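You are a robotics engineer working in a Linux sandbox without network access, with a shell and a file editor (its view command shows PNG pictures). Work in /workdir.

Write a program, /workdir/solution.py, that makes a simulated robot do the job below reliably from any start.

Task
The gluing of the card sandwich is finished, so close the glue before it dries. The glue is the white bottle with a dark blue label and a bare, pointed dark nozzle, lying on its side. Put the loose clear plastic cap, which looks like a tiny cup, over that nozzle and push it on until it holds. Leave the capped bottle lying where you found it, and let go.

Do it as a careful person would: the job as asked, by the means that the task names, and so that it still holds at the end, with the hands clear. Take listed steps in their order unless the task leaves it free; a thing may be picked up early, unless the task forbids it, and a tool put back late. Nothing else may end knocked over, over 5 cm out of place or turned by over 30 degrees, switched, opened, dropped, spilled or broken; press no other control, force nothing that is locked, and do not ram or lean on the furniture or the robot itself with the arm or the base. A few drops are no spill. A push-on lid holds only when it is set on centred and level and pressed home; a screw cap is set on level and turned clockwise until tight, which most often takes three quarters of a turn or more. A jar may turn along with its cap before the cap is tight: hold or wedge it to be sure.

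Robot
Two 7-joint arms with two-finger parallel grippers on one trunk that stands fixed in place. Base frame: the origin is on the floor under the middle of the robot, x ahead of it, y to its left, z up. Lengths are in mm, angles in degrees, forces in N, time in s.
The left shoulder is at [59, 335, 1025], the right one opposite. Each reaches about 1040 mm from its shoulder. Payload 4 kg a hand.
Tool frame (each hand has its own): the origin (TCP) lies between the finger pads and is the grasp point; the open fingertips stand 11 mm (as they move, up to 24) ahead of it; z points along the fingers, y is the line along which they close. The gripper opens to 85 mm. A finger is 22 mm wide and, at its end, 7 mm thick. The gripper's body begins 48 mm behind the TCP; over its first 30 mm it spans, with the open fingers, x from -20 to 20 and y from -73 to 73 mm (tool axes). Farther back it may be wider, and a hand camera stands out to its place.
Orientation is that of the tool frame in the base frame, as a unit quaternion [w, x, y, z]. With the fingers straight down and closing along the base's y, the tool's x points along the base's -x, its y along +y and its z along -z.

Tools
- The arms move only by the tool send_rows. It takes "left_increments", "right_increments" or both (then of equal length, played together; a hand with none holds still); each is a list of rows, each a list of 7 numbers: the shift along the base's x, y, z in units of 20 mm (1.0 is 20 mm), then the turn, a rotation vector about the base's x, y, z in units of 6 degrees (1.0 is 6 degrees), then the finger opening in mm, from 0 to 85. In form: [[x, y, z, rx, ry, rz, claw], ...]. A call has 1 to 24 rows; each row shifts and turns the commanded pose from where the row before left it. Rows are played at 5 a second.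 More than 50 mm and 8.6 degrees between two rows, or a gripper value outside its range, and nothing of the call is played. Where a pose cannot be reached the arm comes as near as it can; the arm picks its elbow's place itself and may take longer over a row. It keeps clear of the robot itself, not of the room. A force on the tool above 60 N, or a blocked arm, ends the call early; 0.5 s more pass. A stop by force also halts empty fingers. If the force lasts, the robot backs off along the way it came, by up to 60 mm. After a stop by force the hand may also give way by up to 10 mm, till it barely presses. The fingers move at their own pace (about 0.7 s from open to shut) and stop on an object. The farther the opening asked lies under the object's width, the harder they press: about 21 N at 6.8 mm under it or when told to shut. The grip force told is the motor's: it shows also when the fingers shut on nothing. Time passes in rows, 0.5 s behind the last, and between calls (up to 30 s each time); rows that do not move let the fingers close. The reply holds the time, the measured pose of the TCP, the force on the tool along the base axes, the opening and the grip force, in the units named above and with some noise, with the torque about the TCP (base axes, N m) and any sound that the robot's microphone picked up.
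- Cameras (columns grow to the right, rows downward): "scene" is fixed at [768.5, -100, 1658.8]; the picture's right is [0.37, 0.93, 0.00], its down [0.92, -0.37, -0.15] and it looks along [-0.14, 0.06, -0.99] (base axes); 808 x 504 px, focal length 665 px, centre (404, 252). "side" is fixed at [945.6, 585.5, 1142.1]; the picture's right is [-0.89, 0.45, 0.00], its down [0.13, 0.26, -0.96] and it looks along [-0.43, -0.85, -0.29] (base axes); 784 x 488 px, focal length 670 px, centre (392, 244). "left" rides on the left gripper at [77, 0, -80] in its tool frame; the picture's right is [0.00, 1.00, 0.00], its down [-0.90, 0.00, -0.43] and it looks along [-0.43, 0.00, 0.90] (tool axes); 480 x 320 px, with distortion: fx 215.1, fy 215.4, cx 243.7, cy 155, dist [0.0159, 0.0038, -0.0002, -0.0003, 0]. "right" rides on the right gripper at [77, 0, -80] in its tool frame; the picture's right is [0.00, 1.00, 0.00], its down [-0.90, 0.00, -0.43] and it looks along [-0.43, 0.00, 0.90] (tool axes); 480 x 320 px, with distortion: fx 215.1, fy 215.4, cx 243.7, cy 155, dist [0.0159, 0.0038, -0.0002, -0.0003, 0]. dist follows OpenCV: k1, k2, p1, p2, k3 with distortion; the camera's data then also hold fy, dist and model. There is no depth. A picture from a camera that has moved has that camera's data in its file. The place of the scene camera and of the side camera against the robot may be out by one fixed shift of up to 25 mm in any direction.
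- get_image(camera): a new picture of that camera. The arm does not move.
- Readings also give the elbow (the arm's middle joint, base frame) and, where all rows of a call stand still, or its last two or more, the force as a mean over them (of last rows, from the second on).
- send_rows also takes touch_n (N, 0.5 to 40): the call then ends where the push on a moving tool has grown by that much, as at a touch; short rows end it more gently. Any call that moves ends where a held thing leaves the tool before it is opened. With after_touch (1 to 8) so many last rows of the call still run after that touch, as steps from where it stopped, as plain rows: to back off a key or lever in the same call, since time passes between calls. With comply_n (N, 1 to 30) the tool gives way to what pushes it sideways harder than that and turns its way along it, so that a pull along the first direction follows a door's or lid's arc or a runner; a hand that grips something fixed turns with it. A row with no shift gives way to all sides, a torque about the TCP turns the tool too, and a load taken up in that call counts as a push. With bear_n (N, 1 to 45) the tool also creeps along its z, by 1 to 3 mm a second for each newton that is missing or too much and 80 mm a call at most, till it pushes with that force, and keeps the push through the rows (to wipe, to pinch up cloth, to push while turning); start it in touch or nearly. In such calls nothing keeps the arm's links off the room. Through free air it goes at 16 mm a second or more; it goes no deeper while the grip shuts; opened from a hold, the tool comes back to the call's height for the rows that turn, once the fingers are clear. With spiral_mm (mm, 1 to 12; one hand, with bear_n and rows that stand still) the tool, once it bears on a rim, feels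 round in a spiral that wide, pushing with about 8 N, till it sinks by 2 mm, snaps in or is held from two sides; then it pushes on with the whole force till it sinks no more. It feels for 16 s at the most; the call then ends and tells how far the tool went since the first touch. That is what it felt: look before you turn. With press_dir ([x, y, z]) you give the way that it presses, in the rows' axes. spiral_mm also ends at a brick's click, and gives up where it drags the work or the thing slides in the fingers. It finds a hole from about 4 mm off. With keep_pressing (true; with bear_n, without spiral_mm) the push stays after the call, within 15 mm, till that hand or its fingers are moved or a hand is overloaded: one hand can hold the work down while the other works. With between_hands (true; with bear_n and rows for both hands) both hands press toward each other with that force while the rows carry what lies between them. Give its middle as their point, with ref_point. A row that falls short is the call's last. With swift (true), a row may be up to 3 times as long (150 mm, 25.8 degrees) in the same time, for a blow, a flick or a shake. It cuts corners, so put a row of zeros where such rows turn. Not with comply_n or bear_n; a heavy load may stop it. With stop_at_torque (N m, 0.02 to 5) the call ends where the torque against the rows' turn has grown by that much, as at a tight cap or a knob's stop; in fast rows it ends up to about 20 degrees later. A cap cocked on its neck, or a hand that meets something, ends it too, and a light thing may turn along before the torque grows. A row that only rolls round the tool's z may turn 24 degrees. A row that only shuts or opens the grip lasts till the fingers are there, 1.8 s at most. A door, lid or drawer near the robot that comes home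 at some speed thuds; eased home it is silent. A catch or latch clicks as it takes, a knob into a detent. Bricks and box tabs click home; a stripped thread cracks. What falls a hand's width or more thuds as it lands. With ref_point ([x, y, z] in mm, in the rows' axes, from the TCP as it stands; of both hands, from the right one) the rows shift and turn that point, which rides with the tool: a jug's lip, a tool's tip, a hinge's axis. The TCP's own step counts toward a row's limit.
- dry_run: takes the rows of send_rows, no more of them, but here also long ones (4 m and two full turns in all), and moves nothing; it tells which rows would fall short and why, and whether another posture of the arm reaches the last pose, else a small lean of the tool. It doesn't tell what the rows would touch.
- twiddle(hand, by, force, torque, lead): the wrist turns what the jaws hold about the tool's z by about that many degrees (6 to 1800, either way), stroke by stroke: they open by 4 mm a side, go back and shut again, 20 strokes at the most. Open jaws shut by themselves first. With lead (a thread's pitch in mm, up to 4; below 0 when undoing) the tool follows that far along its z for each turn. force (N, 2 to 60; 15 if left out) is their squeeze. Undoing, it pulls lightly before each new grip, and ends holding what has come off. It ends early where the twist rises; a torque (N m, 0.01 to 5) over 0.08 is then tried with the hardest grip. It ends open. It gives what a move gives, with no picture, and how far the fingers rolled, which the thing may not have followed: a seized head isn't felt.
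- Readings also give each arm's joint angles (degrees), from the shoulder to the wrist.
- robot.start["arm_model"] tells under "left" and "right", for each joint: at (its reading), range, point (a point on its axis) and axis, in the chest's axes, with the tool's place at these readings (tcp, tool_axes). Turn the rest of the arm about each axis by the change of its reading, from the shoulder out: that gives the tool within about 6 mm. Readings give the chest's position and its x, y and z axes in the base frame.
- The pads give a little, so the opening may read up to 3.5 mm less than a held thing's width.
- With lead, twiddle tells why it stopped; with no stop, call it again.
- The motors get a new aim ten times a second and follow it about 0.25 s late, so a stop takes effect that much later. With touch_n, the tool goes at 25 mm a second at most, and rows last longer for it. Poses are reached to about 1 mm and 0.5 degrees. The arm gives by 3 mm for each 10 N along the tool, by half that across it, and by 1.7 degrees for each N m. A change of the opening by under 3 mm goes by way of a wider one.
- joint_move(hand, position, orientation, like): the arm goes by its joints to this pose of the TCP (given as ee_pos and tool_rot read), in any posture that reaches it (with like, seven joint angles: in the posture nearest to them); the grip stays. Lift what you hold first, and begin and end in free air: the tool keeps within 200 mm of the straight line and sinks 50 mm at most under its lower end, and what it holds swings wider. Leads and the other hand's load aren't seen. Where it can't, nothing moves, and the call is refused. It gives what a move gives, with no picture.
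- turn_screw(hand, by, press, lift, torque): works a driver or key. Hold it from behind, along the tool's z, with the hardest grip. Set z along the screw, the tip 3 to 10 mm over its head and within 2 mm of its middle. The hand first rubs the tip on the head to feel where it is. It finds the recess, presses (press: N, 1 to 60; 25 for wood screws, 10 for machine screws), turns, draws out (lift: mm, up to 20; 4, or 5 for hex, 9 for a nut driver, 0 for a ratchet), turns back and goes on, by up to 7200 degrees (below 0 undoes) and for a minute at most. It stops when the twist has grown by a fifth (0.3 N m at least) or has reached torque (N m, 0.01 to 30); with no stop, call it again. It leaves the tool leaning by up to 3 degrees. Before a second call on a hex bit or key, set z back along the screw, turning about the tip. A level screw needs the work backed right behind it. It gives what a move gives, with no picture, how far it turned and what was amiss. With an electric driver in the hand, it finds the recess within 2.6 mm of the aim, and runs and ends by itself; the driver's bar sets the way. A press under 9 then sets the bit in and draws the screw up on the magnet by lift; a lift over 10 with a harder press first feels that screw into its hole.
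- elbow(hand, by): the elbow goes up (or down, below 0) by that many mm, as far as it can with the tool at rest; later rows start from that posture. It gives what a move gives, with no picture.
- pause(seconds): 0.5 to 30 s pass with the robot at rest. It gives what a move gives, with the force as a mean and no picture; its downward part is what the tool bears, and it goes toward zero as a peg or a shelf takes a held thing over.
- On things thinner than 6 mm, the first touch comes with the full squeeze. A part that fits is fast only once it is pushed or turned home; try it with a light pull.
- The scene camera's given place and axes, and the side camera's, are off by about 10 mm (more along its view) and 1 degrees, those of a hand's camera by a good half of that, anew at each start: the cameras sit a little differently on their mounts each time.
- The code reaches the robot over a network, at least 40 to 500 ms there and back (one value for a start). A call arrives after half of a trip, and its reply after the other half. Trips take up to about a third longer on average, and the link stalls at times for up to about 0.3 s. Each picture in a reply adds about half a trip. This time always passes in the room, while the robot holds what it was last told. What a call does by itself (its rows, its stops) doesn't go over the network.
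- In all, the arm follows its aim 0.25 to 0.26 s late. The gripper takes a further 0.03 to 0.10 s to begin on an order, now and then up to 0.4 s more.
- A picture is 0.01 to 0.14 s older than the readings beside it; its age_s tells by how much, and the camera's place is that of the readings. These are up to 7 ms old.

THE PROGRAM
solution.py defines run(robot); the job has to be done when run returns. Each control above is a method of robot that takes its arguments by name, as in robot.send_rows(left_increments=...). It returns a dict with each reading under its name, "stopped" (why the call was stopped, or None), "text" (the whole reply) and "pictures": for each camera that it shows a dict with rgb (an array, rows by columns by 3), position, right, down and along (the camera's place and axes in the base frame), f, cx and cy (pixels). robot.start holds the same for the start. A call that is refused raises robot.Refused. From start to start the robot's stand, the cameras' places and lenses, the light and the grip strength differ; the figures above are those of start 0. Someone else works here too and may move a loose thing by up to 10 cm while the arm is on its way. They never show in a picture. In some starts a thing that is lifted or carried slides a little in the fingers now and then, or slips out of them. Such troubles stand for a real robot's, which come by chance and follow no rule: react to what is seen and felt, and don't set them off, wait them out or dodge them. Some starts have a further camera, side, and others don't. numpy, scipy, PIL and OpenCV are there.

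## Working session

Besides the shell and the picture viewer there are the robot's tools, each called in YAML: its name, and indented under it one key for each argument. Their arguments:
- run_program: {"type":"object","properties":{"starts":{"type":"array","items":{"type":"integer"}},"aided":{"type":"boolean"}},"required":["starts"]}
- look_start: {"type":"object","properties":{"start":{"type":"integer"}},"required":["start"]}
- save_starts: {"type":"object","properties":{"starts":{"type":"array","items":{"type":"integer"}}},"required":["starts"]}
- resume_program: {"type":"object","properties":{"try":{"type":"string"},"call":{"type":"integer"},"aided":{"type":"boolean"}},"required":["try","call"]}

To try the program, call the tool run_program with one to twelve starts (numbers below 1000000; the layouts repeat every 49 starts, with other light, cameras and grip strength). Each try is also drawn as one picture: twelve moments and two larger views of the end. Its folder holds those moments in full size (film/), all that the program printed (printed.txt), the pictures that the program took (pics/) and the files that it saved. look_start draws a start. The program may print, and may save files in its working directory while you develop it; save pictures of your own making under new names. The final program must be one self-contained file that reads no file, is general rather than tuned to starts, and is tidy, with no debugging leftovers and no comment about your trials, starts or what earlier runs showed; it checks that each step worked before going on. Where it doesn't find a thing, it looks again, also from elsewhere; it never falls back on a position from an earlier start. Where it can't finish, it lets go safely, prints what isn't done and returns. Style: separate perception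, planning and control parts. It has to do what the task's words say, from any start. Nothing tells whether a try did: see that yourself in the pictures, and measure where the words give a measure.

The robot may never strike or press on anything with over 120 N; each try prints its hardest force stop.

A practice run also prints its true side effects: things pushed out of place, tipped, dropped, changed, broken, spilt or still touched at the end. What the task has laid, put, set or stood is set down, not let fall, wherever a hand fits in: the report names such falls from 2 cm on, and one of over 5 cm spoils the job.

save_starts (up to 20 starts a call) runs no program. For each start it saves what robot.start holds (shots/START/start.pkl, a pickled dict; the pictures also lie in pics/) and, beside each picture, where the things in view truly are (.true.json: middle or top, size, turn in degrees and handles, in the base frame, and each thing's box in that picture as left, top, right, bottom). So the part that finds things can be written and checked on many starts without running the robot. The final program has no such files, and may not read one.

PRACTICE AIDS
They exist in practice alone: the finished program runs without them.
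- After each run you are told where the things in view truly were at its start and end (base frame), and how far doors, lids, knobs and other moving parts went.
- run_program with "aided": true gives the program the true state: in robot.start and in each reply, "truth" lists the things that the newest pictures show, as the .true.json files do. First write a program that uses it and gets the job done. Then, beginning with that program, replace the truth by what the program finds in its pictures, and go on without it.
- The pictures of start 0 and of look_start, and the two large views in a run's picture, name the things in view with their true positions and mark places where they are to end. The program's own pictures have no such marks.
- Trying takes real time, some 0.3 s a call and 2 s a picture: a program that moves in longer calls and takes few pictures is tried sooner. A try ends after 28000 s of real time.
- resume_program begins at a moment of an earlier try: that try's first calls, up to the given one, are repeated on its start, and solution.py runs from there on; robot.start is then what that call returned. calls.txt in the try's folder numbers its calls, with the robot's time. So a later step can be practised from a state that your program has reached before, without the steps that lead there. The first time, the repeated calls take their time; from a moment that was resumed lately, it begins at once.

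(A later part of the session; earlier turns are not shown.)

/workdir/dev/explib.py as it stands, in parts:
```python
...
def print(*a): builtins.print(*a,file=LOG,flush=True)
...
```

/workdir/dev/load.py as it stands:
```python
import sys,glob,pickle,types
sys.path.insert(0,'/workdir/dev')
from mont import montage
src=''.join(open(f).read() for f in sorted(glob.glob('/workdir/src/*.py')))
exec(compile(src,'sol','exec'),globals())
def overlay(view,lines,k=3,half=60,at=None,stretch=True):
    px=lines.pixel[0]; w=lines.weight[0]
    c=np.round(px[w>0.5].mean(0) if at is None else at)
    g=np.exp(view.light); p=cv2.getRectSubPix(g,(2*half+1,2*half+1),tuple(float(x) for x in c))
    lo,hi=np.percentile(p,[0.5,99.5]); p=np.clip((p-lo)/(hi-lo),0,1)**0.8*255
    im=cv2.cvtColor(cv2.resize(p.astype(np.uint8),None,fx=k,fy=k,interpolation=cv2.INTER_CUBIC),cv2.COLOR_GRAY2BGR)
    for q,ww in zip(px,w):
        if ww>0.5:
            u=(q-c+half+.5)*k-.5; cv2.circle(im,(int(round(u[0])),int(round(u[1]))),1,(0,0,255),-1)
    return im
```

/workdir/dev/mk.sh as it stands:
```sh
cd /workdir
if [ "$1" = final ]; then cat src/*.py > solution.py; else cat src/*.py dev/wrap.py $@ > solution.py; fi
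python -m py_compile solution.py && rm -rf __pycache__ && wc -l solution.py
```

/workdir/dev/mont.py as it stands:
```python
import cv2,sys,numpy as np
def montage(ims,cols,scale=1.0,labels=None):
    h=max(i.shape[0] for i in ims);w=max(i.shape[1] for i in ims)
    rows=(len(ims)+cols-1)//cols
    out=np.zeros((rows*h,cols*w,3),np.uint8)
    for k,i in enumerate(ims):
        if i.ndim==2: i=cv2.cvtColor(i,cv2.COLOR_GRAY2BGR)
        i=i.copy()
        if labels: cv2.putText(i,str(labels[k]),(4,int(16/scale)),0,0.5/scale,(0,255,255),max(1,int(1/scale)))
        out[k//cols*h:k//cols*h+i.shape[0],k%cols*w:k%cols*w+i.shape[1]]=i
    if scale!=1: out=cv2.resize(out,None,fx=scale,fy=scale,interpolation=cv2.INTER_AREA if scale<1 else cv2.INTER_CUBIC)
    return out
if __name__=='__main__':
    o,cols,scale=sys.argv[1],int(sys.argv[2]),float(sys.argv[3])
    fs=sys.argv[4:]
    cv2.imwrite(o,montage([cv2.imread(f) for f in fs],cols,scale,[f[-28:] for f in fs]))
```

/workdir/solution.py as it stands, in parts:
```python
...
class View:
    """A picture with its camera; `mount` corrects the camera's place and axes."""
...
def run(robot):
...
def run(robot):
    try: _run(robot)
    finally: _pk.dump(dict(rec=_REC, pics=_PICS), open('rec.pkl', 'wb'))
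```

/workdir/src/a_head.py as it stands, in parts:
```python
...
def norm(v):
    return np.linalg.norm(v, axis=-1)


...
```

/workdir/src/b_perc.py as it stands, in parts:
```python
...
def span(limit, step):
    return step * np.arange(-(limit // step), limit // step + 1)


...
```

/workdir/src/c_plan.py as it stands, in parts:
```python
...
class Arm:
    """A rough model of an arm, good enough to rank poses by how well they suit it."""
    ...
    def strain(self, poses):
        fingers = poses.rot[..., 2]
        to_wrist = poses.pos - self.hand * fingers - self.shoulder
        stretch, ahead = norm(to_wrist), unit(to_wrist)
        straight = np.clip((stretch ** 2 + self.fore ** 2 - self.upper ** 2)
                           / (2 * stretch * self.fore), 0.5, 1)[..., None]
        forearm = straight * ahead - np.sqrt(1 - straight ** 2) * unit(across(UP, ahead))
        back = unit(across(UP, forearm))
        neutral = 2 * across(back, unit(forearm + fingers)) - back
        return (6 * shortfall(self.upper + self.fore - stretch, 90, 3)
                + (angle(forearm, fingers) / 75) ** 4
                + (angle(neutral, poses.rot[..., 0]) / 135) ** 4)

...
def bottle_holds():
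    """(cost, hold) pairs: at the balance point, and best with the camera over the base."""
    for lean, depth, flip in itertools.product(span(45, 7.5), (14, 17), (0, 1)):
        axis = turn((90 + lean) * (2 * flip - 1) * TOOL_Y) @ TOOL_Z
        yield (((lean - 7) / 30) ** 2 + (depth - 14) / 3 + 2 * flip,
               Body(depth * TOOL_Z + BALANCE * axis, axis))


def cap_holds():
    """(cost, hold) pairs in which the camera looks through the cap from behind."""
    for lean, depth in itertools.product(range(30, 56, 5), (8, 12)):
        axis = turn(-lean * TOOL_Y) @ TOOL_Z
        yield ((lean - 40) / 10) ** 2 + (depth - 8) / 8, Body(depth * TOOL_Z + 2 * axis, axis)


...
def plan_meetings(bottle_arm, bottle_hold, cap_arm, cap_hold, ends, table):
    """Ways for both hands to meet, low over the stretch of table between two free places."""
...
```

```bash
cd /workdir && sed -i 's/return (6 \* shortfall(self.upper + self.fore - stretch, 90, 3)/return (4 * shortfall(self.upper + self.fore - stretch, 65, 1)/' src/c_plan.py && grep shot runs/007_start1/log.txt | sed -n '6p;8p;10p' && cat > dev/t_x.py <<'EOF'
from load import *
st=pickle.load(open('shots/0/start.pkl','rb'))
L,R=Arm(st,'left'),Arm(st,'right'); print(R.upper,R.fore,R.hand)
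hc=list(cap_holds())
for c,h in bottle_holds():
    if norm(h.centre-17*h.axis)>15: continue
    print(round(c,1),np.round(h.axis,2),[[round(float(m.cost),1) for m in plan_meetings(R,h,L,hc[k][1],(np.array([x,-150,779.5]),np.array([x+29,163,779.5])),760)[:1]] for x in(741,841,900) for k in (5,9)])
EOF
python dev/t_x.py
```

```text
  shot right near [('glue b', [741.0, -213.0, 779.0], 155.0, 90), ('clear ', [770.0, 100.0, 779.0], -90.0, 0)]
  shot right near [('glue b', [741.0, -107.0, 780.0], -152.0, 90), ('clear ', [770.0, 100.0, 779.0], -90.0, 0)]
  shot right around [('glue b', [741.0, -107.0, 780.0], -152.0, 90), ('clear ', [770.0, 100.0, 779.0], -90.0, 0)]
420.7681784545975 314.4427769881191 309.50003231017604
3.0 [-0.71  0.    0.71] [[0.8], [0.8], [1.3], [1.0], [3.1], [2.4]]
5.0 [0.71 0.   0.71] [[0.5], [0.4], [1.0], [0.5], [2.8], [1.9]]
2.2 [-0.79  0.    0.61] [[0.7], [0.7], [1.0], [0.9], [2.6], [2.3]]
4.2 [0.79 0.   0.61] [[0.4], [0.3], [0.7], [0.4], [2.3], [1.9]]
1.5 [-0.87  0.    0.5 ] [[0.7], [0.7], [0.9], [0.9], [2.3], [1.8]]
3.5 [0.87 0.   0.5 ] [[0.4], [0.3], [0.6], [0.4], [2.0], [1.5]]
1.0 [-0.92  0.    0.38] [[0.7], [0.7], [0.8], [0.8], [2.1], [1.4]]
3.0 [0.92 0.   0.38] [[0.3], [0.3], [0.5], [0.4], [1.8], [1.1]]
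0.5 [-0.97  0.    0.26] [[0.7], [0.7], [0.8], [0.7], [1.5], [1.2]]
2.5 [0.97 0.   0.26] [[0.3], [0.3], [0.4], [0.3], [1.4], [0.8]]
0.2 [-0.99  0.    0.13] [[0.7], [0.7], [0.8], [0.7], [1.2], [1.1]]
2.2 [0.99 0.   0.13] [[0.3], [0.3], [0.4], [0.4], [1.0], [1.5]]
0.1 [-1.  0.  0.] [[0.7], [0.7], [0.7], [0.8], [1.0], [1.2]]
2.1 [1. 0. 0.] [[0.4], [1.0], [0.7], [1.5], [2.2], [3.3]]
0.0 [-0.99  0.   -0.13] [[0.8], [0.9], [0.8], [1.5], [1.2], [2.8]]
2.0 [ 0.99  0.   -0.13] [[1.7], [4.0], [2.4], [5.6], [3.5], [8.2]]
0.1 [-0.97  0.   -0.26] [[1.0], [3.0], [1.6], [3.8], [2.3], [4.6]]
2.1 [ 0.97  0.   -0.26] [[4.7], [4.9], [4.8], [5.3], [6.2], [7.7]]
0.3 [-0.92  0.   -0.38] [[3.0], [5.1], [3.6], [5.4], [4.5], [7.9]]
2.3 [ 0.92  0.   -0.38] [[5.6], [5.5], [5.8], [6.0], [6.7], [8.4]]
0.6 [-0.87  0.   -0.5 ] [[6.8], [6.5], [6.7], [6.7], [7.5], [9.2]]
2.6 [ 0.87  0.   -0.5 ] [[6.6], [6.3], [6.8], [6.8], [7.6], [9.3]]
1.0 [-0.79  0.   -0.61] [[10.4], [8.9], [10.3], [9.2], [11.4], [11.6]]
3.0 [ 0.79  0.   -0.61] [[8.8], [9.0], [9.0], [9.5], [9.9], [12.0]]
1.6 [-0.71  0.   -0.71] [[], [], [], [], [], []]
3.6 [ 0.71  0.   -0.71] [[], [], [], [], [], []]
```

```bash
cd /workdir && python - <<'EOF'
s=open('src/c_plan.py').read()
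s=s.replace("itertools.product(span(45, 7.5), (14, 17), (0, 1))","itertools.product(np.arange(-45, 40, 7.5), (14, 17), (0, 1))")
s=s.replace("yield (((lean - 7) / 30) ** 2 + (depth - 14) / 3 + 2 * flip,","crowding = (max(lean + 15 * flip - 10, 0) / 10) ** 2    # the wrist leans over the nozzle\n        yield (((lean - 7) / 35) ** 2 + crowding + (depth - 14) / 2 + 2 * flip,")
open('src/c_plan.py','w').write(s)
EOF
sh dev/mk.sh
```

```text
1264 solution.py
```

run_program:
  starts: [0]
  aided: true

```text
start 0: the program ran to its end; ended at 257 s after 136 calls; force stops 0; side effects: glue bottle/cap tipped; glue bottle was pushed out of place; picture: runs/009_start0/film.png
truly, at the start (base frame, mm): glue bottle middle [791.0, -213.0, 779.0], turned 155.0 degrees; clear glue cap middle [820.0, 100.0, 779.0], turned -90.0 degrees
truly, at the end (base frame, mm): glue bottle middle [826.0, -293.0, 780.0], turned 22.0 degrees; clear glue cap middle [848.0, -346.0, 780.0], turned -158.0 degrees; printed box card middle [993.0, -270.0, 762.0], turned -108.0 degrees; pale paper offcut middle [1032.0, -312.0, 760.0], its own corners [[1032.0, -293.0, 760.0], [1023.0, -324.0, 760.0], [1033.0, -328.0, 760.0], [1039.0, -302.0, 760.0]], 100% lying open; kraft paper offcut middle [1040.0, -310.0, 760.0], its own corners [[1034.0, -292.0, 760.0], [1029.0, -325.0, 760.0], [1048.0, -329.0, 760.0], [1051.0, -294.0, 760.0]], 100% lying open; white paper sliver middle [1044.0, -289.0, 762.0], its own corners [[1037.0, -285.0, 763.0], [1034.0, -288.0, 763.0], [1052.0, -295.0, 762.0], [1053.0, -290.0, 762.0]], 100% lying open; kraft paper offcut middle [1044.0, -275.0, 762.0], its own corners [[1035.0, -267.0, 762.0], [1037.0, -275.0, 762.0], [1052.0,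 -289.0, 762.0], [1052.0, -271.0, 762.0]], 100% lying open; paper triangle middle [1053.0, -134.0, 762.0], its own corners [[1045.0, -130.0, 762.0], [1049.0, -147.0, 762.0], [1049.0, -147.0, 762.0], [1064.0, -125.0, 762.0]], 100% lying open; dyed paper strip middle [1089.0, -206.0, 765.0], its own corners [[1056.0, -226.0, 767.0], [1066.0, -241.0, 769.0], [1123.0, -185.0, 762.0], [1123.0, -185.0, 762.0]], 100% lying open; red painted card middle [1127.0, -283.0, 770.0], turned -4.0 degrees
truly, parts that move: inner tile bottom flap turns from 180 (shut) to 0 (open) degrees: 12.1 at the start, 12.1 to 12.1 on the way, 12.1 at the end; inner tile right flap turns from 180 (shut) to 0 (open) degrees: 28.1 at the start, 28.1 to 28.1 on the way, 28.1 at the end; outer tile bottom flap turns from 180 (shut) to 0 (open) degrees: 10.1 at the start, 10.1 to 10.1 on the way, 10.1 at the end; outer tile left flap turns from 180 (shut) to 0 (open) degrees: 9.1 at the start, 9.1 to 9.1 on the way, 9.1 at the end; outer tile right flap turns from 180 (shut) to 0 (open) degrees: 14.1 at the start, 14.1 to 14.1 on the way, 14.1 at the end; inner tile left flap turns from 180 (shut) to 0 (open) degrees: 16.1 at the start, 16.1 to 16.1 on the way, 16.1 at the end; outer tile top flap turns from 180 (shut) to 0 (open) degrees: 30.1 at the start, 30.1 to 30.1 on the way, 30.1 at the end; inner tile top flap turns from 180 (shut) to 0 (open) degrees: 34.1 at the start, 34.1 to 34.1 on the way, 34.1 at the end
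Trouble: the right hand was stopped: stopped in row 24 (right hand): the held thing left the tool; the commanded pose is now the measured one.
Trouble: the bottle is not between the fingers.
Done: the glue is closed and lies where it was found.
```

```bash
cd /workdir && sed -E 's/; the commanded pose.*//; s/stopped in row //' runs/009_start0/log.txt | cut -c1-190
```

```text
2 t6 survey L n24 (598.8 163.4 985.1) F(0.0 -0.7 1.3) ask85.0 w85.4 g0.1 og0.1 j[106, 48, 27, -4]    
3 t9 survey L n13 (641.2 159.0 983.8) F(0.4 -0.1 -0.4) ask85.0 w85.4 g0.0 og0.1 j[117, 118, 26, -137]    
5 t15 survey R n24 (587.4 -189.2 988.4) F(1.0 0.3 0.1) ask85.0 w85.2 g0.1 og0.1 j[110, 42, 23, 2]    
6 t19 survey R n13 (640.1 -159.8 984.4) F(-0.2 -0.1 -0.6) ask85.0 w85.2 g0.0 og0.1 j[118, 42, -14, -75]    
  7 find_mount 0.4s (3.2 -2.7 6.2 0.0 0.1 0.2)
  8 find_mount 0.3s (-0.3 -7.2 7.4 0.0 0.0 0.0)
  8 find_table 0.4s 758.8 0.48
  8 find_resting 2.1s bottle (817.6 -233.4 777.5) h121 p-0 0.35 next 0.32 0.30 T(791.0 -213.0 779.0) y155.0 t90 #8
  8 find_resting 1.5s bottle (791.8 -212.3 778.2) h-112 p-0 0.65 next 0.34 0.34 T(791.0 -213.0 779.0) y155.0 t90 #8
10 t28 survey>search R n7 (757.0 -218.0 871.7) F(0.3 -0.6 0.5) ask85.0 w85.2 g0.0 og0.1 j[87, 68, 24, -53]    
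  11 find_mount 0.6s (-0.4 -7.2 7.4 0.0 0.1 0.0)
  11 find_resting 0.6s bottle (792.0 -213.2 779.4) h-115 p-0 0.61 next 0.27 0.26 T(791.0 -213.0 779.0) y155.0 t90 #11
  11 find_resting 4.5s cap (991.6 175.7 776.5) h89 p-0 0.67 next 0.66 0.63 T(820.0 100.0 779.0) y-90.0 t0 #11
13 t38 survey>search L n13 (956.5 181.9 870.2) F(0.1 0.4 0.4) ask85.0 w85.4 g0.0 og0.0 j[10, 121, -59, -174]    
  14 find_mount 0.5s (3.2 -2.7 6.2 -0.0 0.2 0.2)
  14 find_resting 1.3s cap (955.0 135.1 778.8) h-0 p-0 0.59 next 0.56 0.55 T(820.0 100.0 779.0) y-90.0 t0 #14
  14 plan_grasps 0.0s 5.1 o64 z(0.8 -0.0 -0.6) (-1.3 0.0 13.5) h180 p50
16 t47 take>reach_over L n24 (894.4 140.5 840.7) F(-0.1 -0.6 0.2) ask85.0 w85.4 g0.1 og0.1 j[63, 148, -10, -16]    
17 t48 take>reach_over L n4 (886.0 135.2 835.9) F(0.2 0.1 0.2) ask85.0 w85.4 g0.0 og0.1 j[66, 155, -6, -4]    
  18 find_mount 0.8s (3.1 -2.8 6.2 -0.0 0.2 0.2)
  18 find_resting 1.2s cap (907.0 12.7 775.0) h90 p-90 0.54 next 0.50 0.49 T(820.0 100.0 779.0) y-90.0 t0 #18
  18 plan_grasps 0.0s 0.9 o64 z(0.7 -0.2 -0.7) (-1.4 0.0 13.4) h180 p45
20 t57 take>reach_over L n24 (857.9 43.8 833.9) F(0.0 0.2 -0.4) ask85.0 w85.4 g0.1 og0.0 j[64, 101, -25, -110]    
21 t58 take>reach_over L n4 (853.7 33.4 833.3) F(-0.1 -0.2 0.4) ask85.0 w85.4 g0.0 og0.1 j[64, 99, -26, -128]    
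  22 find_mount 0.9s (3.0 -2.8 6.2 -0.0 0.2 0.2)
  22 find_resting 1.9s cap (822.9 91.2 778.1) h-170 p-0 0.56 next 0.47 0.42 T(820.0 100.0 779.0) y-90.0 t0 #22
  22 plan_grasps 0.0s 
  22 plan_grasps 0.1s 22.5 o64 z(0.9 0.1 -0.5) (0.0 0.0 13.0) h180 p-60
24 t64 take>reach_over L n7 (730.4 75.7 833.2) F(0.6 0.3 -0.1) ask85.0 w85.4 g0.1 og0.1 j[95, 38, -7, -109]    
  25 find_resting 1.1s cap (820.0 101.1 778.9) h117 p-90 0.85 next 0.58 0.57 T(820.0 100.0 779.0) y-90.0 t0 #25
  25 plan_grasps 0.0s 0.5 o64 z(0.6 -0.2 -0.8) (-1.3 0.0 13.5) h180 p50
27 t69 take>reach_over L n7 (774.3 113.3 838.1) F(-0.1 0.7 -0.5) ask85.0 w85.4 g0.0 og0.1 j[85, 93, -24, -115]    
  28 find_resting 1.0s cap (820.3 101.0 779.7) h156 p-90 0.82 next 0.48 0.43 T(820.0 100.0 779.0) y-90.0 t0 #28
29 t72 fetch_cap>take L n3 (774.1 113.0 838.0) F(1.1 -0.9 -0.4) ask64.0 w64.6 g0.1 og0.0 j[85, 93, -25, -114]    
30 t76 fetch_cap>take L n18 (813.1 103.6 790.3) F(-1.1 -0.1 0.0) ask64.0 w64.6 g0.0 og0.0 j[75, 94, -24, -119] 4   
31 t78 fetch_cap>take L n3 (813.0 103.6 790.2) F(0.3 0.2 0.3) ask32.0 w39.9 g20.5 og0.0 j[75, 94, -24, -119]    
  31 plan_grasps 0.1s 1.4 o64 z(0.2 0.0 -1.0) (-16.9 0.0 11.8) h180 p-8
33 t82 take>reach_over R n13 (785.5 -199.8 841.7) F(1.2 -0.3 -0.3) ask85.0 w85.2 g0.0 og20.5 j[42, 53, 72, 36]    
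  34 find_mount 0.7s (-0.4 -7.2 7.4 0.1 0.1 0.0)
  34 find_resting 0.4s bottle (837.1 -303.5 778.5) h102 p0 0.19 next 0.16 0.16 T(827.0 -293.0 780.0) y-157.0 t90 #34
36 t87 reach_over>search R n13 (758.6 -219.6 873.5) F(0.4 0.3 -0.6) ask85.0 w85.2 g0.0 og20.6 j[86, 66, 25, -51]    
  37 find_mount 1.2s (-0.5 -7.2 7.4 0.1 0.1 0.0)
  37 find_resting 0.8s bottle (760.7 -278.2 778.7) h22 p0 0.23 next 0.22 0.22 T(827.0 -293.0 780.0) y-157.0 t90 #37
39 t93 likely_places>far_views R n7 (639.2 -160.5 984.3) F(0.9 -1.1 0.3) ask85.0 w85.2 g0.0 og20.8 j[117, 116, 36, -129]    
  40 find_resting 4.0s bottle (1067.7 -50.5 779.2) h-92 p-0 0.32 next 0.30 0.29 T(827.0 -293.0 780.0) y-157.0 t90 #40
42 t100 likely_places>far_views R n7 (760.0 -140.2 953.8) F(0.3 -0.2 1.1) ask85.0 w85.2 g0.0 og19.9 j[82, 69, 35, -71]    
  43 find_resting 3.1s bottle (1016.9 -179.2 778.1) h96 p-0 0.42 next 0.42 0.33 T(827.0 -293.0 780.0) y-157.0 t90 #43
44 reach_over>search dry right hand would fall short: row 5 (row 5: joint 4 at its end (1 is at the shoulder); short by 25.0 mm and 1.0 degrees; no clear posture reaches the l
46 t106 reach_over>search R n9 (957.1 -189.0 873.6) F(-0.1 0.0 0.2) ask85.0 w85.2 g0.1 og20.3 j[39, 61, 34, -26]    
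  47 find_resting 1.8s bottle (964.6 -136.6 780.7) h2 p0 0.32 next 0.32 0.30 T(827.0 -293.0 780.0) y-157.0 t90 #47
49 t111 search>make_room L n7 (813.1 160.2 790.0) F(0.2 -0.3 0.3) ask32.0 w39.9 g20.3 og0.0 j[79, 88, -25, -108]    
50 reach_over>search dry right hand would fall short: row 2 (row 2: joint 4 at its end (1 is at the shoulder); short by 32.0 mm and 4.0 degrees; no clear posture reaches the l
52 t114 reach_over>search R n5 (955.4 -113.8 872.0) F(-0.6 0.4 -0.8) ask85.0 w85.2 g0.1 og20.9 j[34, 59, 36, -22]    
  53 find_resting 2.2s bottle (1018.6 -94.6 781.5) h-87 p0 0.36 next 0.36 0.35 T(827.0 -293.0 780.0) y-157.0 t90 #53
55 t120 likely_places>far_views R n13 (739.9 -329.7 956.4) F(-0.3 -0.3 -0.3) ask85.0 w85.2 g0.1 og20.1 j[95, 66, 19, -57]    
  56 find_resting 2.2s bottle (829.1 -293.4 778.8) h-67 p-0 0.62 next 0.33 0.32 T(827.0 -293.0 780.0) y-157.0 t90 #56
58 t124 reach_over>search R n5 (794.5 -295.2 872.2) F(0.0 -0.2 -0.6) ask85.0 w85.2 g0.1 og20.6 j[80, 64, 28, -47]    
  59 find_resting 1.0s bottle (828.0 -293.6 779.6) h-67 p-0 0.63 next 0.23 0.22 T(827.0 -293.0 780.0) y-157.0 t90 #59
  59 plan_grasps 0.1s 2.4 o64 z(0.2 0.1 -1.0) (-17.0 0.0 14.0) h180 p0
61 t132 take>reach_over R n22 (808.0 -285.4 841.1) F(0.2 1.2 0.1) ask85.0 w85.2 g0.1 og20.2 j[42, 60, 71, 90]    
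  62 find_resting 1.2s bottle (826.4 -293.8 778.5) h-67 p-0 0.56 next 0.25 0.18 T(827.0 -293.0 780.0) y-157.0 t90 #62
63 t135 fetch_bottle>take R n3 (808.0 -285.4 841.1) F(0.3 0.0 0.8) ask64.0 w63.9 g0.1 og20.3 j[42, 60, 71, 90]    
64 t139 fetch_bottle>take R n15 (815.7 -279.8 792.0) F(0.3 -0.3 0.2) ask64.0 w63.9 g0.0 og20.4 j[41, 60, 67, 90] 4   
65 t140 fetch_bottle>take R n3 (815.7 -279.7 792.4) F(-0.3 0.5 0.2) ask37.3 w39.1 g3.3 og20.3 j[41, 60, 67, 90]    
66 t142 fetch_bottle>take R n3 (815.7 -279.7 792.4) F(0.2 0.8 0.7) ask36.9 w39.1 g4.1 og20.3 j[41, 60, 67, 90]    
  66 plan_meetings 0.2s 0.7 (824.9 -195.1 800.8) h90 p8 zb(0.6 0.1 -0.8) zc(0.5 -0.7 -0.6)
67 join>bring_together dry left hand would fall short: row 7, 8, 9 (row 7: joint 7 at its end (1 is at the shoulder); short by 9.0 mm and 4.0 degrees; another posture of the arm
69 join>bring_together dry right hand would fall short: row 8, 9, 10, 11 (row 8: joint 7 at its end (1 is at the shoulder); short by 3.0 mm and 7.0 degrees; another posture of t
72 t148 bring_together>inspect_cap L n17 (818.0 8.6 818.5) F(0.1 0.5 -0.7) ask32.0 w39.9 g20.7 og3.5 j[75, 62, -35, -134]    
  73 find_held_cap 0.2s (826.4 1.6 811.7) h-90 p-31 0.86 slid(-1.3 0.0 -0.7) 0.3 T(826.0 1.0 812.0) y-44.0 t59 #73
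74 join>bring_together dry right hand would fall short: row 8, 9, 10, 11 (row 8: joint 7 at its end (1 is at the shoulder); short by 3.0 mm and 7.0 degrees; another posture of t
76 t155 join>bring_together R n24 (816.1 -233.5 825.4) F(0.1 0.8 0.6) ask36.9 w37.1 g0.1 og20.4 j[66, 49, 36, -62]  24 (right hand): the held thing left the tool
!! join>bring_together the right hand was stopped: 24 (right hand): the held thing left the tool
!! check_grips the bottle is not between the fingers
77 t156 search>draw_back R n3 (816.2 -233.5 825.6) F(-0.1 -0.2 0.3) ask50.0 w50.2 g0.0 og20.1 j[66, 49, 36, -62]    
78 t158 search>draw_back R n6 (783.2 -242.2 884.8) F(-0.8 0.9 0.4) ask50.0 w50.1 g0.0 og20.6 j[72, 46, 38, -62]    
79 t160 search>draw_back R n3 (783.3 -242.1 884.7) F(0.6 0.2 -0.1) ask85.0 w84.9 g0.1 og20.6 j[72, 46, 38, -62]    
81 t163 take>search R n7 (773.6 -229.2 874.1) F(1.3 0.1 0.3) ask85.0 w84.9 g0.1 og20.9 j[84, 66, 26, -50]    
  82 find_resting 1.1s bottle (826.5 -202.9 780.0) h173 p-0 0.70 next 0.42 0.42 T(825.0 -202.0 780.0) y-96.0 t90 #82
84 t166 reach_over>make_room L n5 (817.7 57.3 819.1) F(-0.2 -0.2 -0.5) ask32.0 w39.9 g20.2 og0.0 j[78, 64, -39, -132]    
  84 plan_grasps 0.1s 5.2 o64 z(0.3 0.2 -0.9) (-16.4 0.0 12.6) h180 p-15
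86 t169 take>reach_over R n7 (823.7 -220.0 843.3) F(0.1 -0.3 0.9) ask85.0 w84.9 g0.0 og20.2 j[41, 41, 61, -28]    
  87 find_resting 0.7s bottle (826.2 -202.5 779.4) h174 p-0 0.66 next 0.31 0.28 T(825.0 -202.0 780.0) y-96.0 t90 #87
88 t172 fetch_bottle>take R n3 (823.7 -220.0 843.4) F(-0.4 0.2 -0.6) ask64.0 w64.3 g0.0 og20.5 j[41, 41, 61, -28]    
89 t176 fetch_bottle>take R n15 (839.0 -207.4 794.9) F(0.7 0.2 -0.1) ask64.0 w64.3 g0.1 og20.4 j[36, 43, 60, -27] 4   
90 t178 fetch_bottle>take R n3 (838.9 -207.5 795.1) F(0.7 1.2 0.3) ask37.3 w39.2 g3.5 og20.3 j[36, 43, 60, -27]    
91 t179 fetch_bottle>take R n3 (838.9 -207.6 795.1) F(-0.8 0.6 0.5) ask37.0 w39.2 g3.3 og20.4 j[36, 43, 60, -27]    
92 t180 fetch_bottle>take R n3 (838.9 -207.6 795.1) F(-0.1 0.2 -0.2) ask36.6 w39.2 g6.2 og20.9 j[36, 43, 60, -27]    
  92 plan_meetings 0.2s 1.1 (824.9 -195.1 800.8) h100 p8 zb(0.4 -0.1 -0.9) zc(0.6 -0.6 -0.5)
96 t184 bring_together>inspect_cap L n7 (782.4 3.9 816.9) F(0.3 0.1 -0.6) ask32.0 w39.9 g20.6 og5.7 j[89, 32, -38, -113]    
  97 find_held_cap 0.1s (792.5 -1.9 810.0) h-80 p-31 0.70 slid(0.3 -0.0 0.1) 0.2 T(792.0 -3.0 810.0) y-40.0 t59 #97
99 t189 join>bring_together R n17 (820.9 -210.6 813.3) F(-0.5 0.5 -1.4) ask36.6 w39.2 g5.6 og20.7 j[55, 41, 45, -120]    
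  100 find_held_bottle 0.4s (829.2 -193.4 796.0) h99 p6 0.48 slid(1.4 -1.8 -6.3) 1.8 T(825.0 -194.0 801.0) y160.0 t83 #100
102 t192 join>bring_together L n7 (803.0 -70.7 814.5) F(-0.1 -0.2 -0.3) ask32.0 w39.9 g20.7 og5.5 j[74, 47, -29, -145]    
  103 cap_stayed 0.0s True
  103 find_collar 0.1s (824.3 -191.3 801.3) h99 p6 0.66 moved(2.8 5.4 -4.4) T(825.0 -194.0 801.0) y160.0 t83 #103 C(811.0 -79.0 809.0) y3.0 t83 #103
104 t196 join>centre_cap L n10 (803.4 -105.8 817.1) F(-0.9 0.5 0.6) ask32.0 w39.9 g20.4 og5.7 j[70, 45, -26, -145] 3   
  105 cap_stayed 0.0s True
  105 find_collar 0.1s (824.5 -193.1 801.6) h99 p6 0.76 moved(-1.8 0.5 -0.2) T(825.0 -194.0 801.0) y160.0 t83 #105 C(811.0 -114.0 811.0) y4.0 t84 #105
106 t198 join>centre_cap L n2 (802.9 -106.6 815.7) F(0.1 -0.1 -0.3) ask32.0 w39.9 g19.8 og6.1 j[70, 45, -26, -145] 3   
  107 cap_stayed 0.0s True
  107 find_collar 0.1s (824.4 -192.8 801.6) h99 p6 0.73 moved(0.3 -0.0 -0.0) T(825.0 -194.0 801.0) y160.0 t83 #107 C(811.0 -115.0 810.0) y4.0 t84 #107
108 t203 join>slide_on L n22 (806.4 -130.9 812.5) F(0.6 0.7 0.2) ask32.0 w39.9 g20.4 og5.9 j[66, 45, -23, -146] 2.5 19 (left hand): the force on the tool changed by as much as was asked
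109 t204 join R n3 (821.2 -212.1 813.3) F(-0.6 -0.2 -2.0) ask33.3 w39.2 g16.0 og20.7 j[56, 41, 45, -120]    
110 t208 join>press_home L n13 (810.9 -142.9 809.1) F(-3.5 7.7 2.2) ask32.0 w39.9 g20.4 og15.9 j[63, 46, -21, -147] 12   
111 t209 press_home>ease_off L n4 (809.2 -137.1 810.3) F(-1.2 4.6 1.2) ask32.0 w39.9 g20.1 og15.5 j[65, 46, -22, -146]    
112 t211 press_home>ease_off L n3 (807.9 -133.7 811.9) F(0.0 1.9 0.0) ask32.0 w39.9 g20.4 og15.4 j[65, 46, -22, -146]    
113 t212 press_home>ease_off L n2 (807.5 -132.5 811.8) F(1.6 0.0 -0.1) ask32.0 w39.9 g20.3 og16.3 j[66, 46, -23, -146]    
114 t214 join>press_home L n7 (806.3 -128.6 812.8) F(-0.3 -0.4 -1.2) ask32.0 w39.9 g19.9 og15.9 j[67, 46, -23, -145] 4 6 (left hand): the force on the tool changed by as much as was asked
115 t215 join L n3 (806.4 -128.7 812.7) F(0.2 1.0 -0.6) ask56.0 w55.9 g0.0 og15.6 j[67, 46, -23, -145]    
116 t219 join L n16 (797.8 -72.1 818.4) F(0.9 -0.4 -0.4) ask56.0 w55.9 g0.1 og15.5 j[75, 47, -29, -143]    
117 t221 join>draw_back L n3 (797.8 -72.0 818.4) F(-1.4 0.1 -0.5) ask56.0 w55.9 g0.1 og16.1 j[75, 47, -29, -143]    
118 t224 join>draw_back L n10 (714.4 13.0 878.3) F(0.1 0.6 -0.7) ask56.0 w55.9 g0.0 og15.3 j[100, 45, -39, -136]    
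119 t225 join>draw_back L n3 (714.5 13.0 878.5) F(0.3 -1.0 -0.1) ask85.0 w85.1 g0.0 og15.7 j[100, 45, -39, -136]    
  120 find_held_bottle 0.4s (829.5 -189.6 793.3) h99 p5 0.46 slid(0.4 -0.2 -3.3) 1.5 T(824.0 -191.0 801.0) y164.0 t83 #120
121 put_back>set_down dry right hand would fall short: row 11, 12 (row 11: joint 7 at its end (1 is at the shoulder); short by 10.0 mm and 17.0 degrees; another posture of the 
123 t232 put_back>set_down R n24 (811.2 -261.5 832.9) F(0.8 0.3 -1.2) ask33.3 w39.2 g15.5 og0.0 j[64, 60, 44, 24]    
124 t236 put_back>set_down R n11 (806.5 -284.4 811.6) F(0.6 0.4 -1.4) ask33.3 w39.2 g15.7 og0.0 j[65, 65, 47, 92]    
125 t239 put_back>set_down R n17 (806.8 -284.8 794.0) F(0.7 0.1 0.6) ask33.3 w39.2 g15.8 og0.0 j[65, 66, 45, 92] 2 15 (right hand): the force on the tool changed by as much as was asked
126 t240 put_back>set_down R n2 (806.7 -284.7 794.3) F(0.0 0.5 -0.9) ask33.3 w39.2 g15.5 og0.0 j[65, 66, 45, 92]    
127 t242 set_down>draw_back R n3 (807.1 -284.4 796.1) F(1.2 0.4 2.1) ask50.0 w50.8 g0.3 og0.0 j[65, 66, 45, 92]    
128 t244 set_down>draw_back R n6 (773.9 -315.1 855.2) F(-0.2 -0.2 -0.8) ask50.0 w50.6 g0.0 og0.2 j[71, 62, 48, 92]    
129 t246 set_down>draw_back R n3 (773.9 -314.8 855.0) F(-0.2 0.4 -0.4) ask85.0 w85.2 g0.1 og0.0 j[71, 62, 48, 92]    
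131 t251 put_back>search R n22 (791.1 -295.9 874.4) F(0.6 0.2 0.5) ask85.0 w85.2 g0.0 og0.0 j[81, 62, 26, -46]    
  132 find_resting 0.9s bottle (826.7 -293.9 779.7) h-67 p-0 0.58 next 0.23 0.21 T(826.0 -293.0 780.0) y22.0 t90 #132
134 t255 withdraw L n5 (654.1 13.4 979.1) F(0.2 0.7 0.4) ask85.0 w85.1 g0.0 og0.0 j[110, 47, -33, -141]    
136 t257 withdraw R n5 (729.2 -296.6 974.7) F(0.7 0.6 0.9) ask85.0 w85.2 g0.1 og0.1 j[88, 53, 33, -40]    
```

View /workdir/runs/009_start0/film.png

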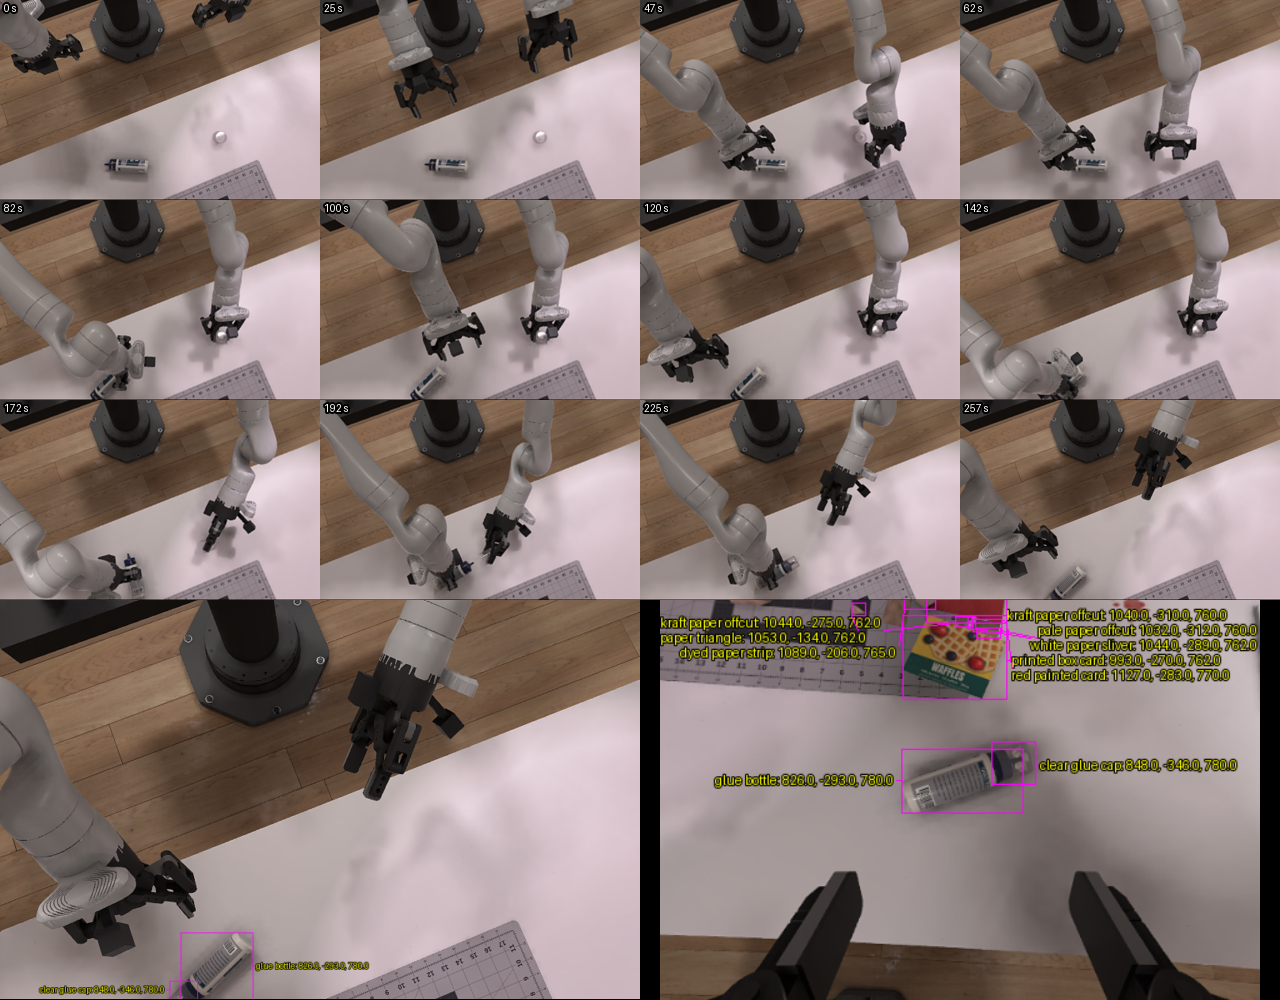

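```bash
cd /workdir && sed -n '35,41p' runs/009_start0/calls.txt | cut -c1-100; printf 'def run(robot):\n    robot.pause(seconds=0.5)\n' > solution.py; cat >> dev/load.py <<'EOF'
def rec(run):
    d=pickle.load(open(f'/workdir/runs/{run}/rec.pkl','rb')); return d['rec'],d['pics']
def view_of(r,pics): n,m,o=r['src']; return View(pics[n],m,o)
def bgr(p): return np.ascontiguousarray(np.asarray(p['rgb'])[...,::-1])
EOF
cat > dev/pics.py <<'EOF'
from load import *
ims=[];lab=[]
for a in sys.argv[1:]:
    if 'start' in a: R,P=rec(a); run=a; continue
    ims.append(bgr(P[int(a)])); lab.append(run[4:]+' #'+a)
cv2.imwrite('/workdir/v/m.png',montage(ims,3 if len(ims)!=4 else 2,1,lab))
EOF
python dev/pics.py 009_start0 7 8 14 34 37 40 100 120 132
```

```text
35 83.8 s dry_run
36 87.2 s send_rows
37 87.5 s get_image
38 90.0 s dry_run
39 92.8 s send_rows
40 93.0 s get_image
41 97.4 s dry_run
```

resume_program:
  try: "009_start0"
  call: 40
  aided: true

```text
start 0: the program ran to its end; ended at 95 s after 1 calls; force stops 0; side effects: glue bottle/cap is still touched; picture: runs/010_start0/film.png
truly, at the start (base frame, mm): glue bottle middle [791.0, -213.0, 779.0], turned 155.0 degrees; clear glue cap middle [820.0, 100.0, 779.0], turned -90.0 degrees
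truly, at the end (base frame, mm): glue bottle middle [827.0, -293.0, 780.0], turned -157.0 degrees; clear glue cap middle [821.0, 102.0, 780.0], turned -91.0 degrees; inner tile bottom flap middle [1052.0, 9.0, 763.0], turned to 12.1 degrees (shut 180.0, open 0.0); inner tile left flap middle [1089.0, 43.0, 763.0], turned to 16.1 degrees (shut 180.0, open 0.0); outer tile bottom flap middle [1095.0, 135.0, 763.0], turned to 10.1 degrees (shut 180.0, open 0.0); bread tile middle [1088.0, 8.0, 762.0], turned -91.0 degrees; inner tile right flap middle [1088.0, -26.0, 765.0], turned to 28.1 degrees (shut 180.0, open 0.0); outer tile right flap middle [1127.0, 97.0, 763.0], turned to 14.1 degrees (shut 180.0, open 0.0); bread tile middle [1130.0, 131.0, 762.0], turned -96.0 degrees; inner tile top flap middle [1124.0, 8.0, 765.0], turned to 34.1 degrees (shut 180.0, open 0.0); grey craft mat middle [1100.0, -50.0, 761.0], turned -90.0 degrees; outer tile left flap middle [1134.0, 165.0, 763.0], turned to 9.1 degrees (shut 180.0, open 0.0); paper triangle middle [1053.0, -134.0, 762.0], its own corners [[1045.0, -130.0, 762.0], [1049.0, -147.0, 762.0], [1049.0, -147.0, 762.0], [1064.0, -125.0, 762.0]], 100% lying open; outer tile top flap middle [1166.0, 127.0, 765.0], turned to 30.1 degrees (shut 180.0, open 0.0); dyed paper strip middle [1109.0, -179.0, 763.0], its own corners [[1056.0, -196.0, 762.0], [1062.0, -208.0, 763.0], [1161.0, -165.0, 764.0], [1157.0, -149.0, 763.0]], 100% lying open; dyed paper strip middle [1089.0, -206.0, 765.0], its own corners [[1056.0, -226.0, 767.0], [1066.0, -241.0, 769.0], [1123.0, -185.0, 762.0], [1123.0, -185.0, 762.0]], 100% lying open
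truly, parts that move: inner tile bottom flap turns from 180 (shut) to 0 (open) degrees: 12.1 at the start, 12.1 to 12.1 on the way, 12.1 at the end; inner tile left flap turns from 180 (shut) to 0 (open) degrees: 16.1 at the start, 16.1 to 16.1 on the way, 16.1 at the end; outer tile bottom flap turns from 180 (shut) to 0 (open) degrees: 10.1 at the start, 10.1 to 10.1 on the way, 10.1 at the end; inner tile right flap turns from 180 (shut) to 0 (open) degrees: 28.1 at the start, 28.1 to 28.1 on the way, 28.1 at the end; outer tile right flap turns from 180 (shut) to 0 (open) degrees: 14.1 at the start, 14.1 to 14.1 on the way, 14.1 at the end; inner tile top flap turns from 180 (shut) to 0 (open) degrees: 34.1 at the start, 34.1 to 34.1 on the way, 34.1 at the end; outer tile left flap turns from 180 (shut) to 0 (open) degrees: 9.1 at the start, 9.1 to 9.1 on the way, 9.1 at the end; outer tile top flap turns from 180 (shut) to 0 (open) degrees: 30.1 at the start, 30.1 to 30.1 on the way, 30.1 at the end
```

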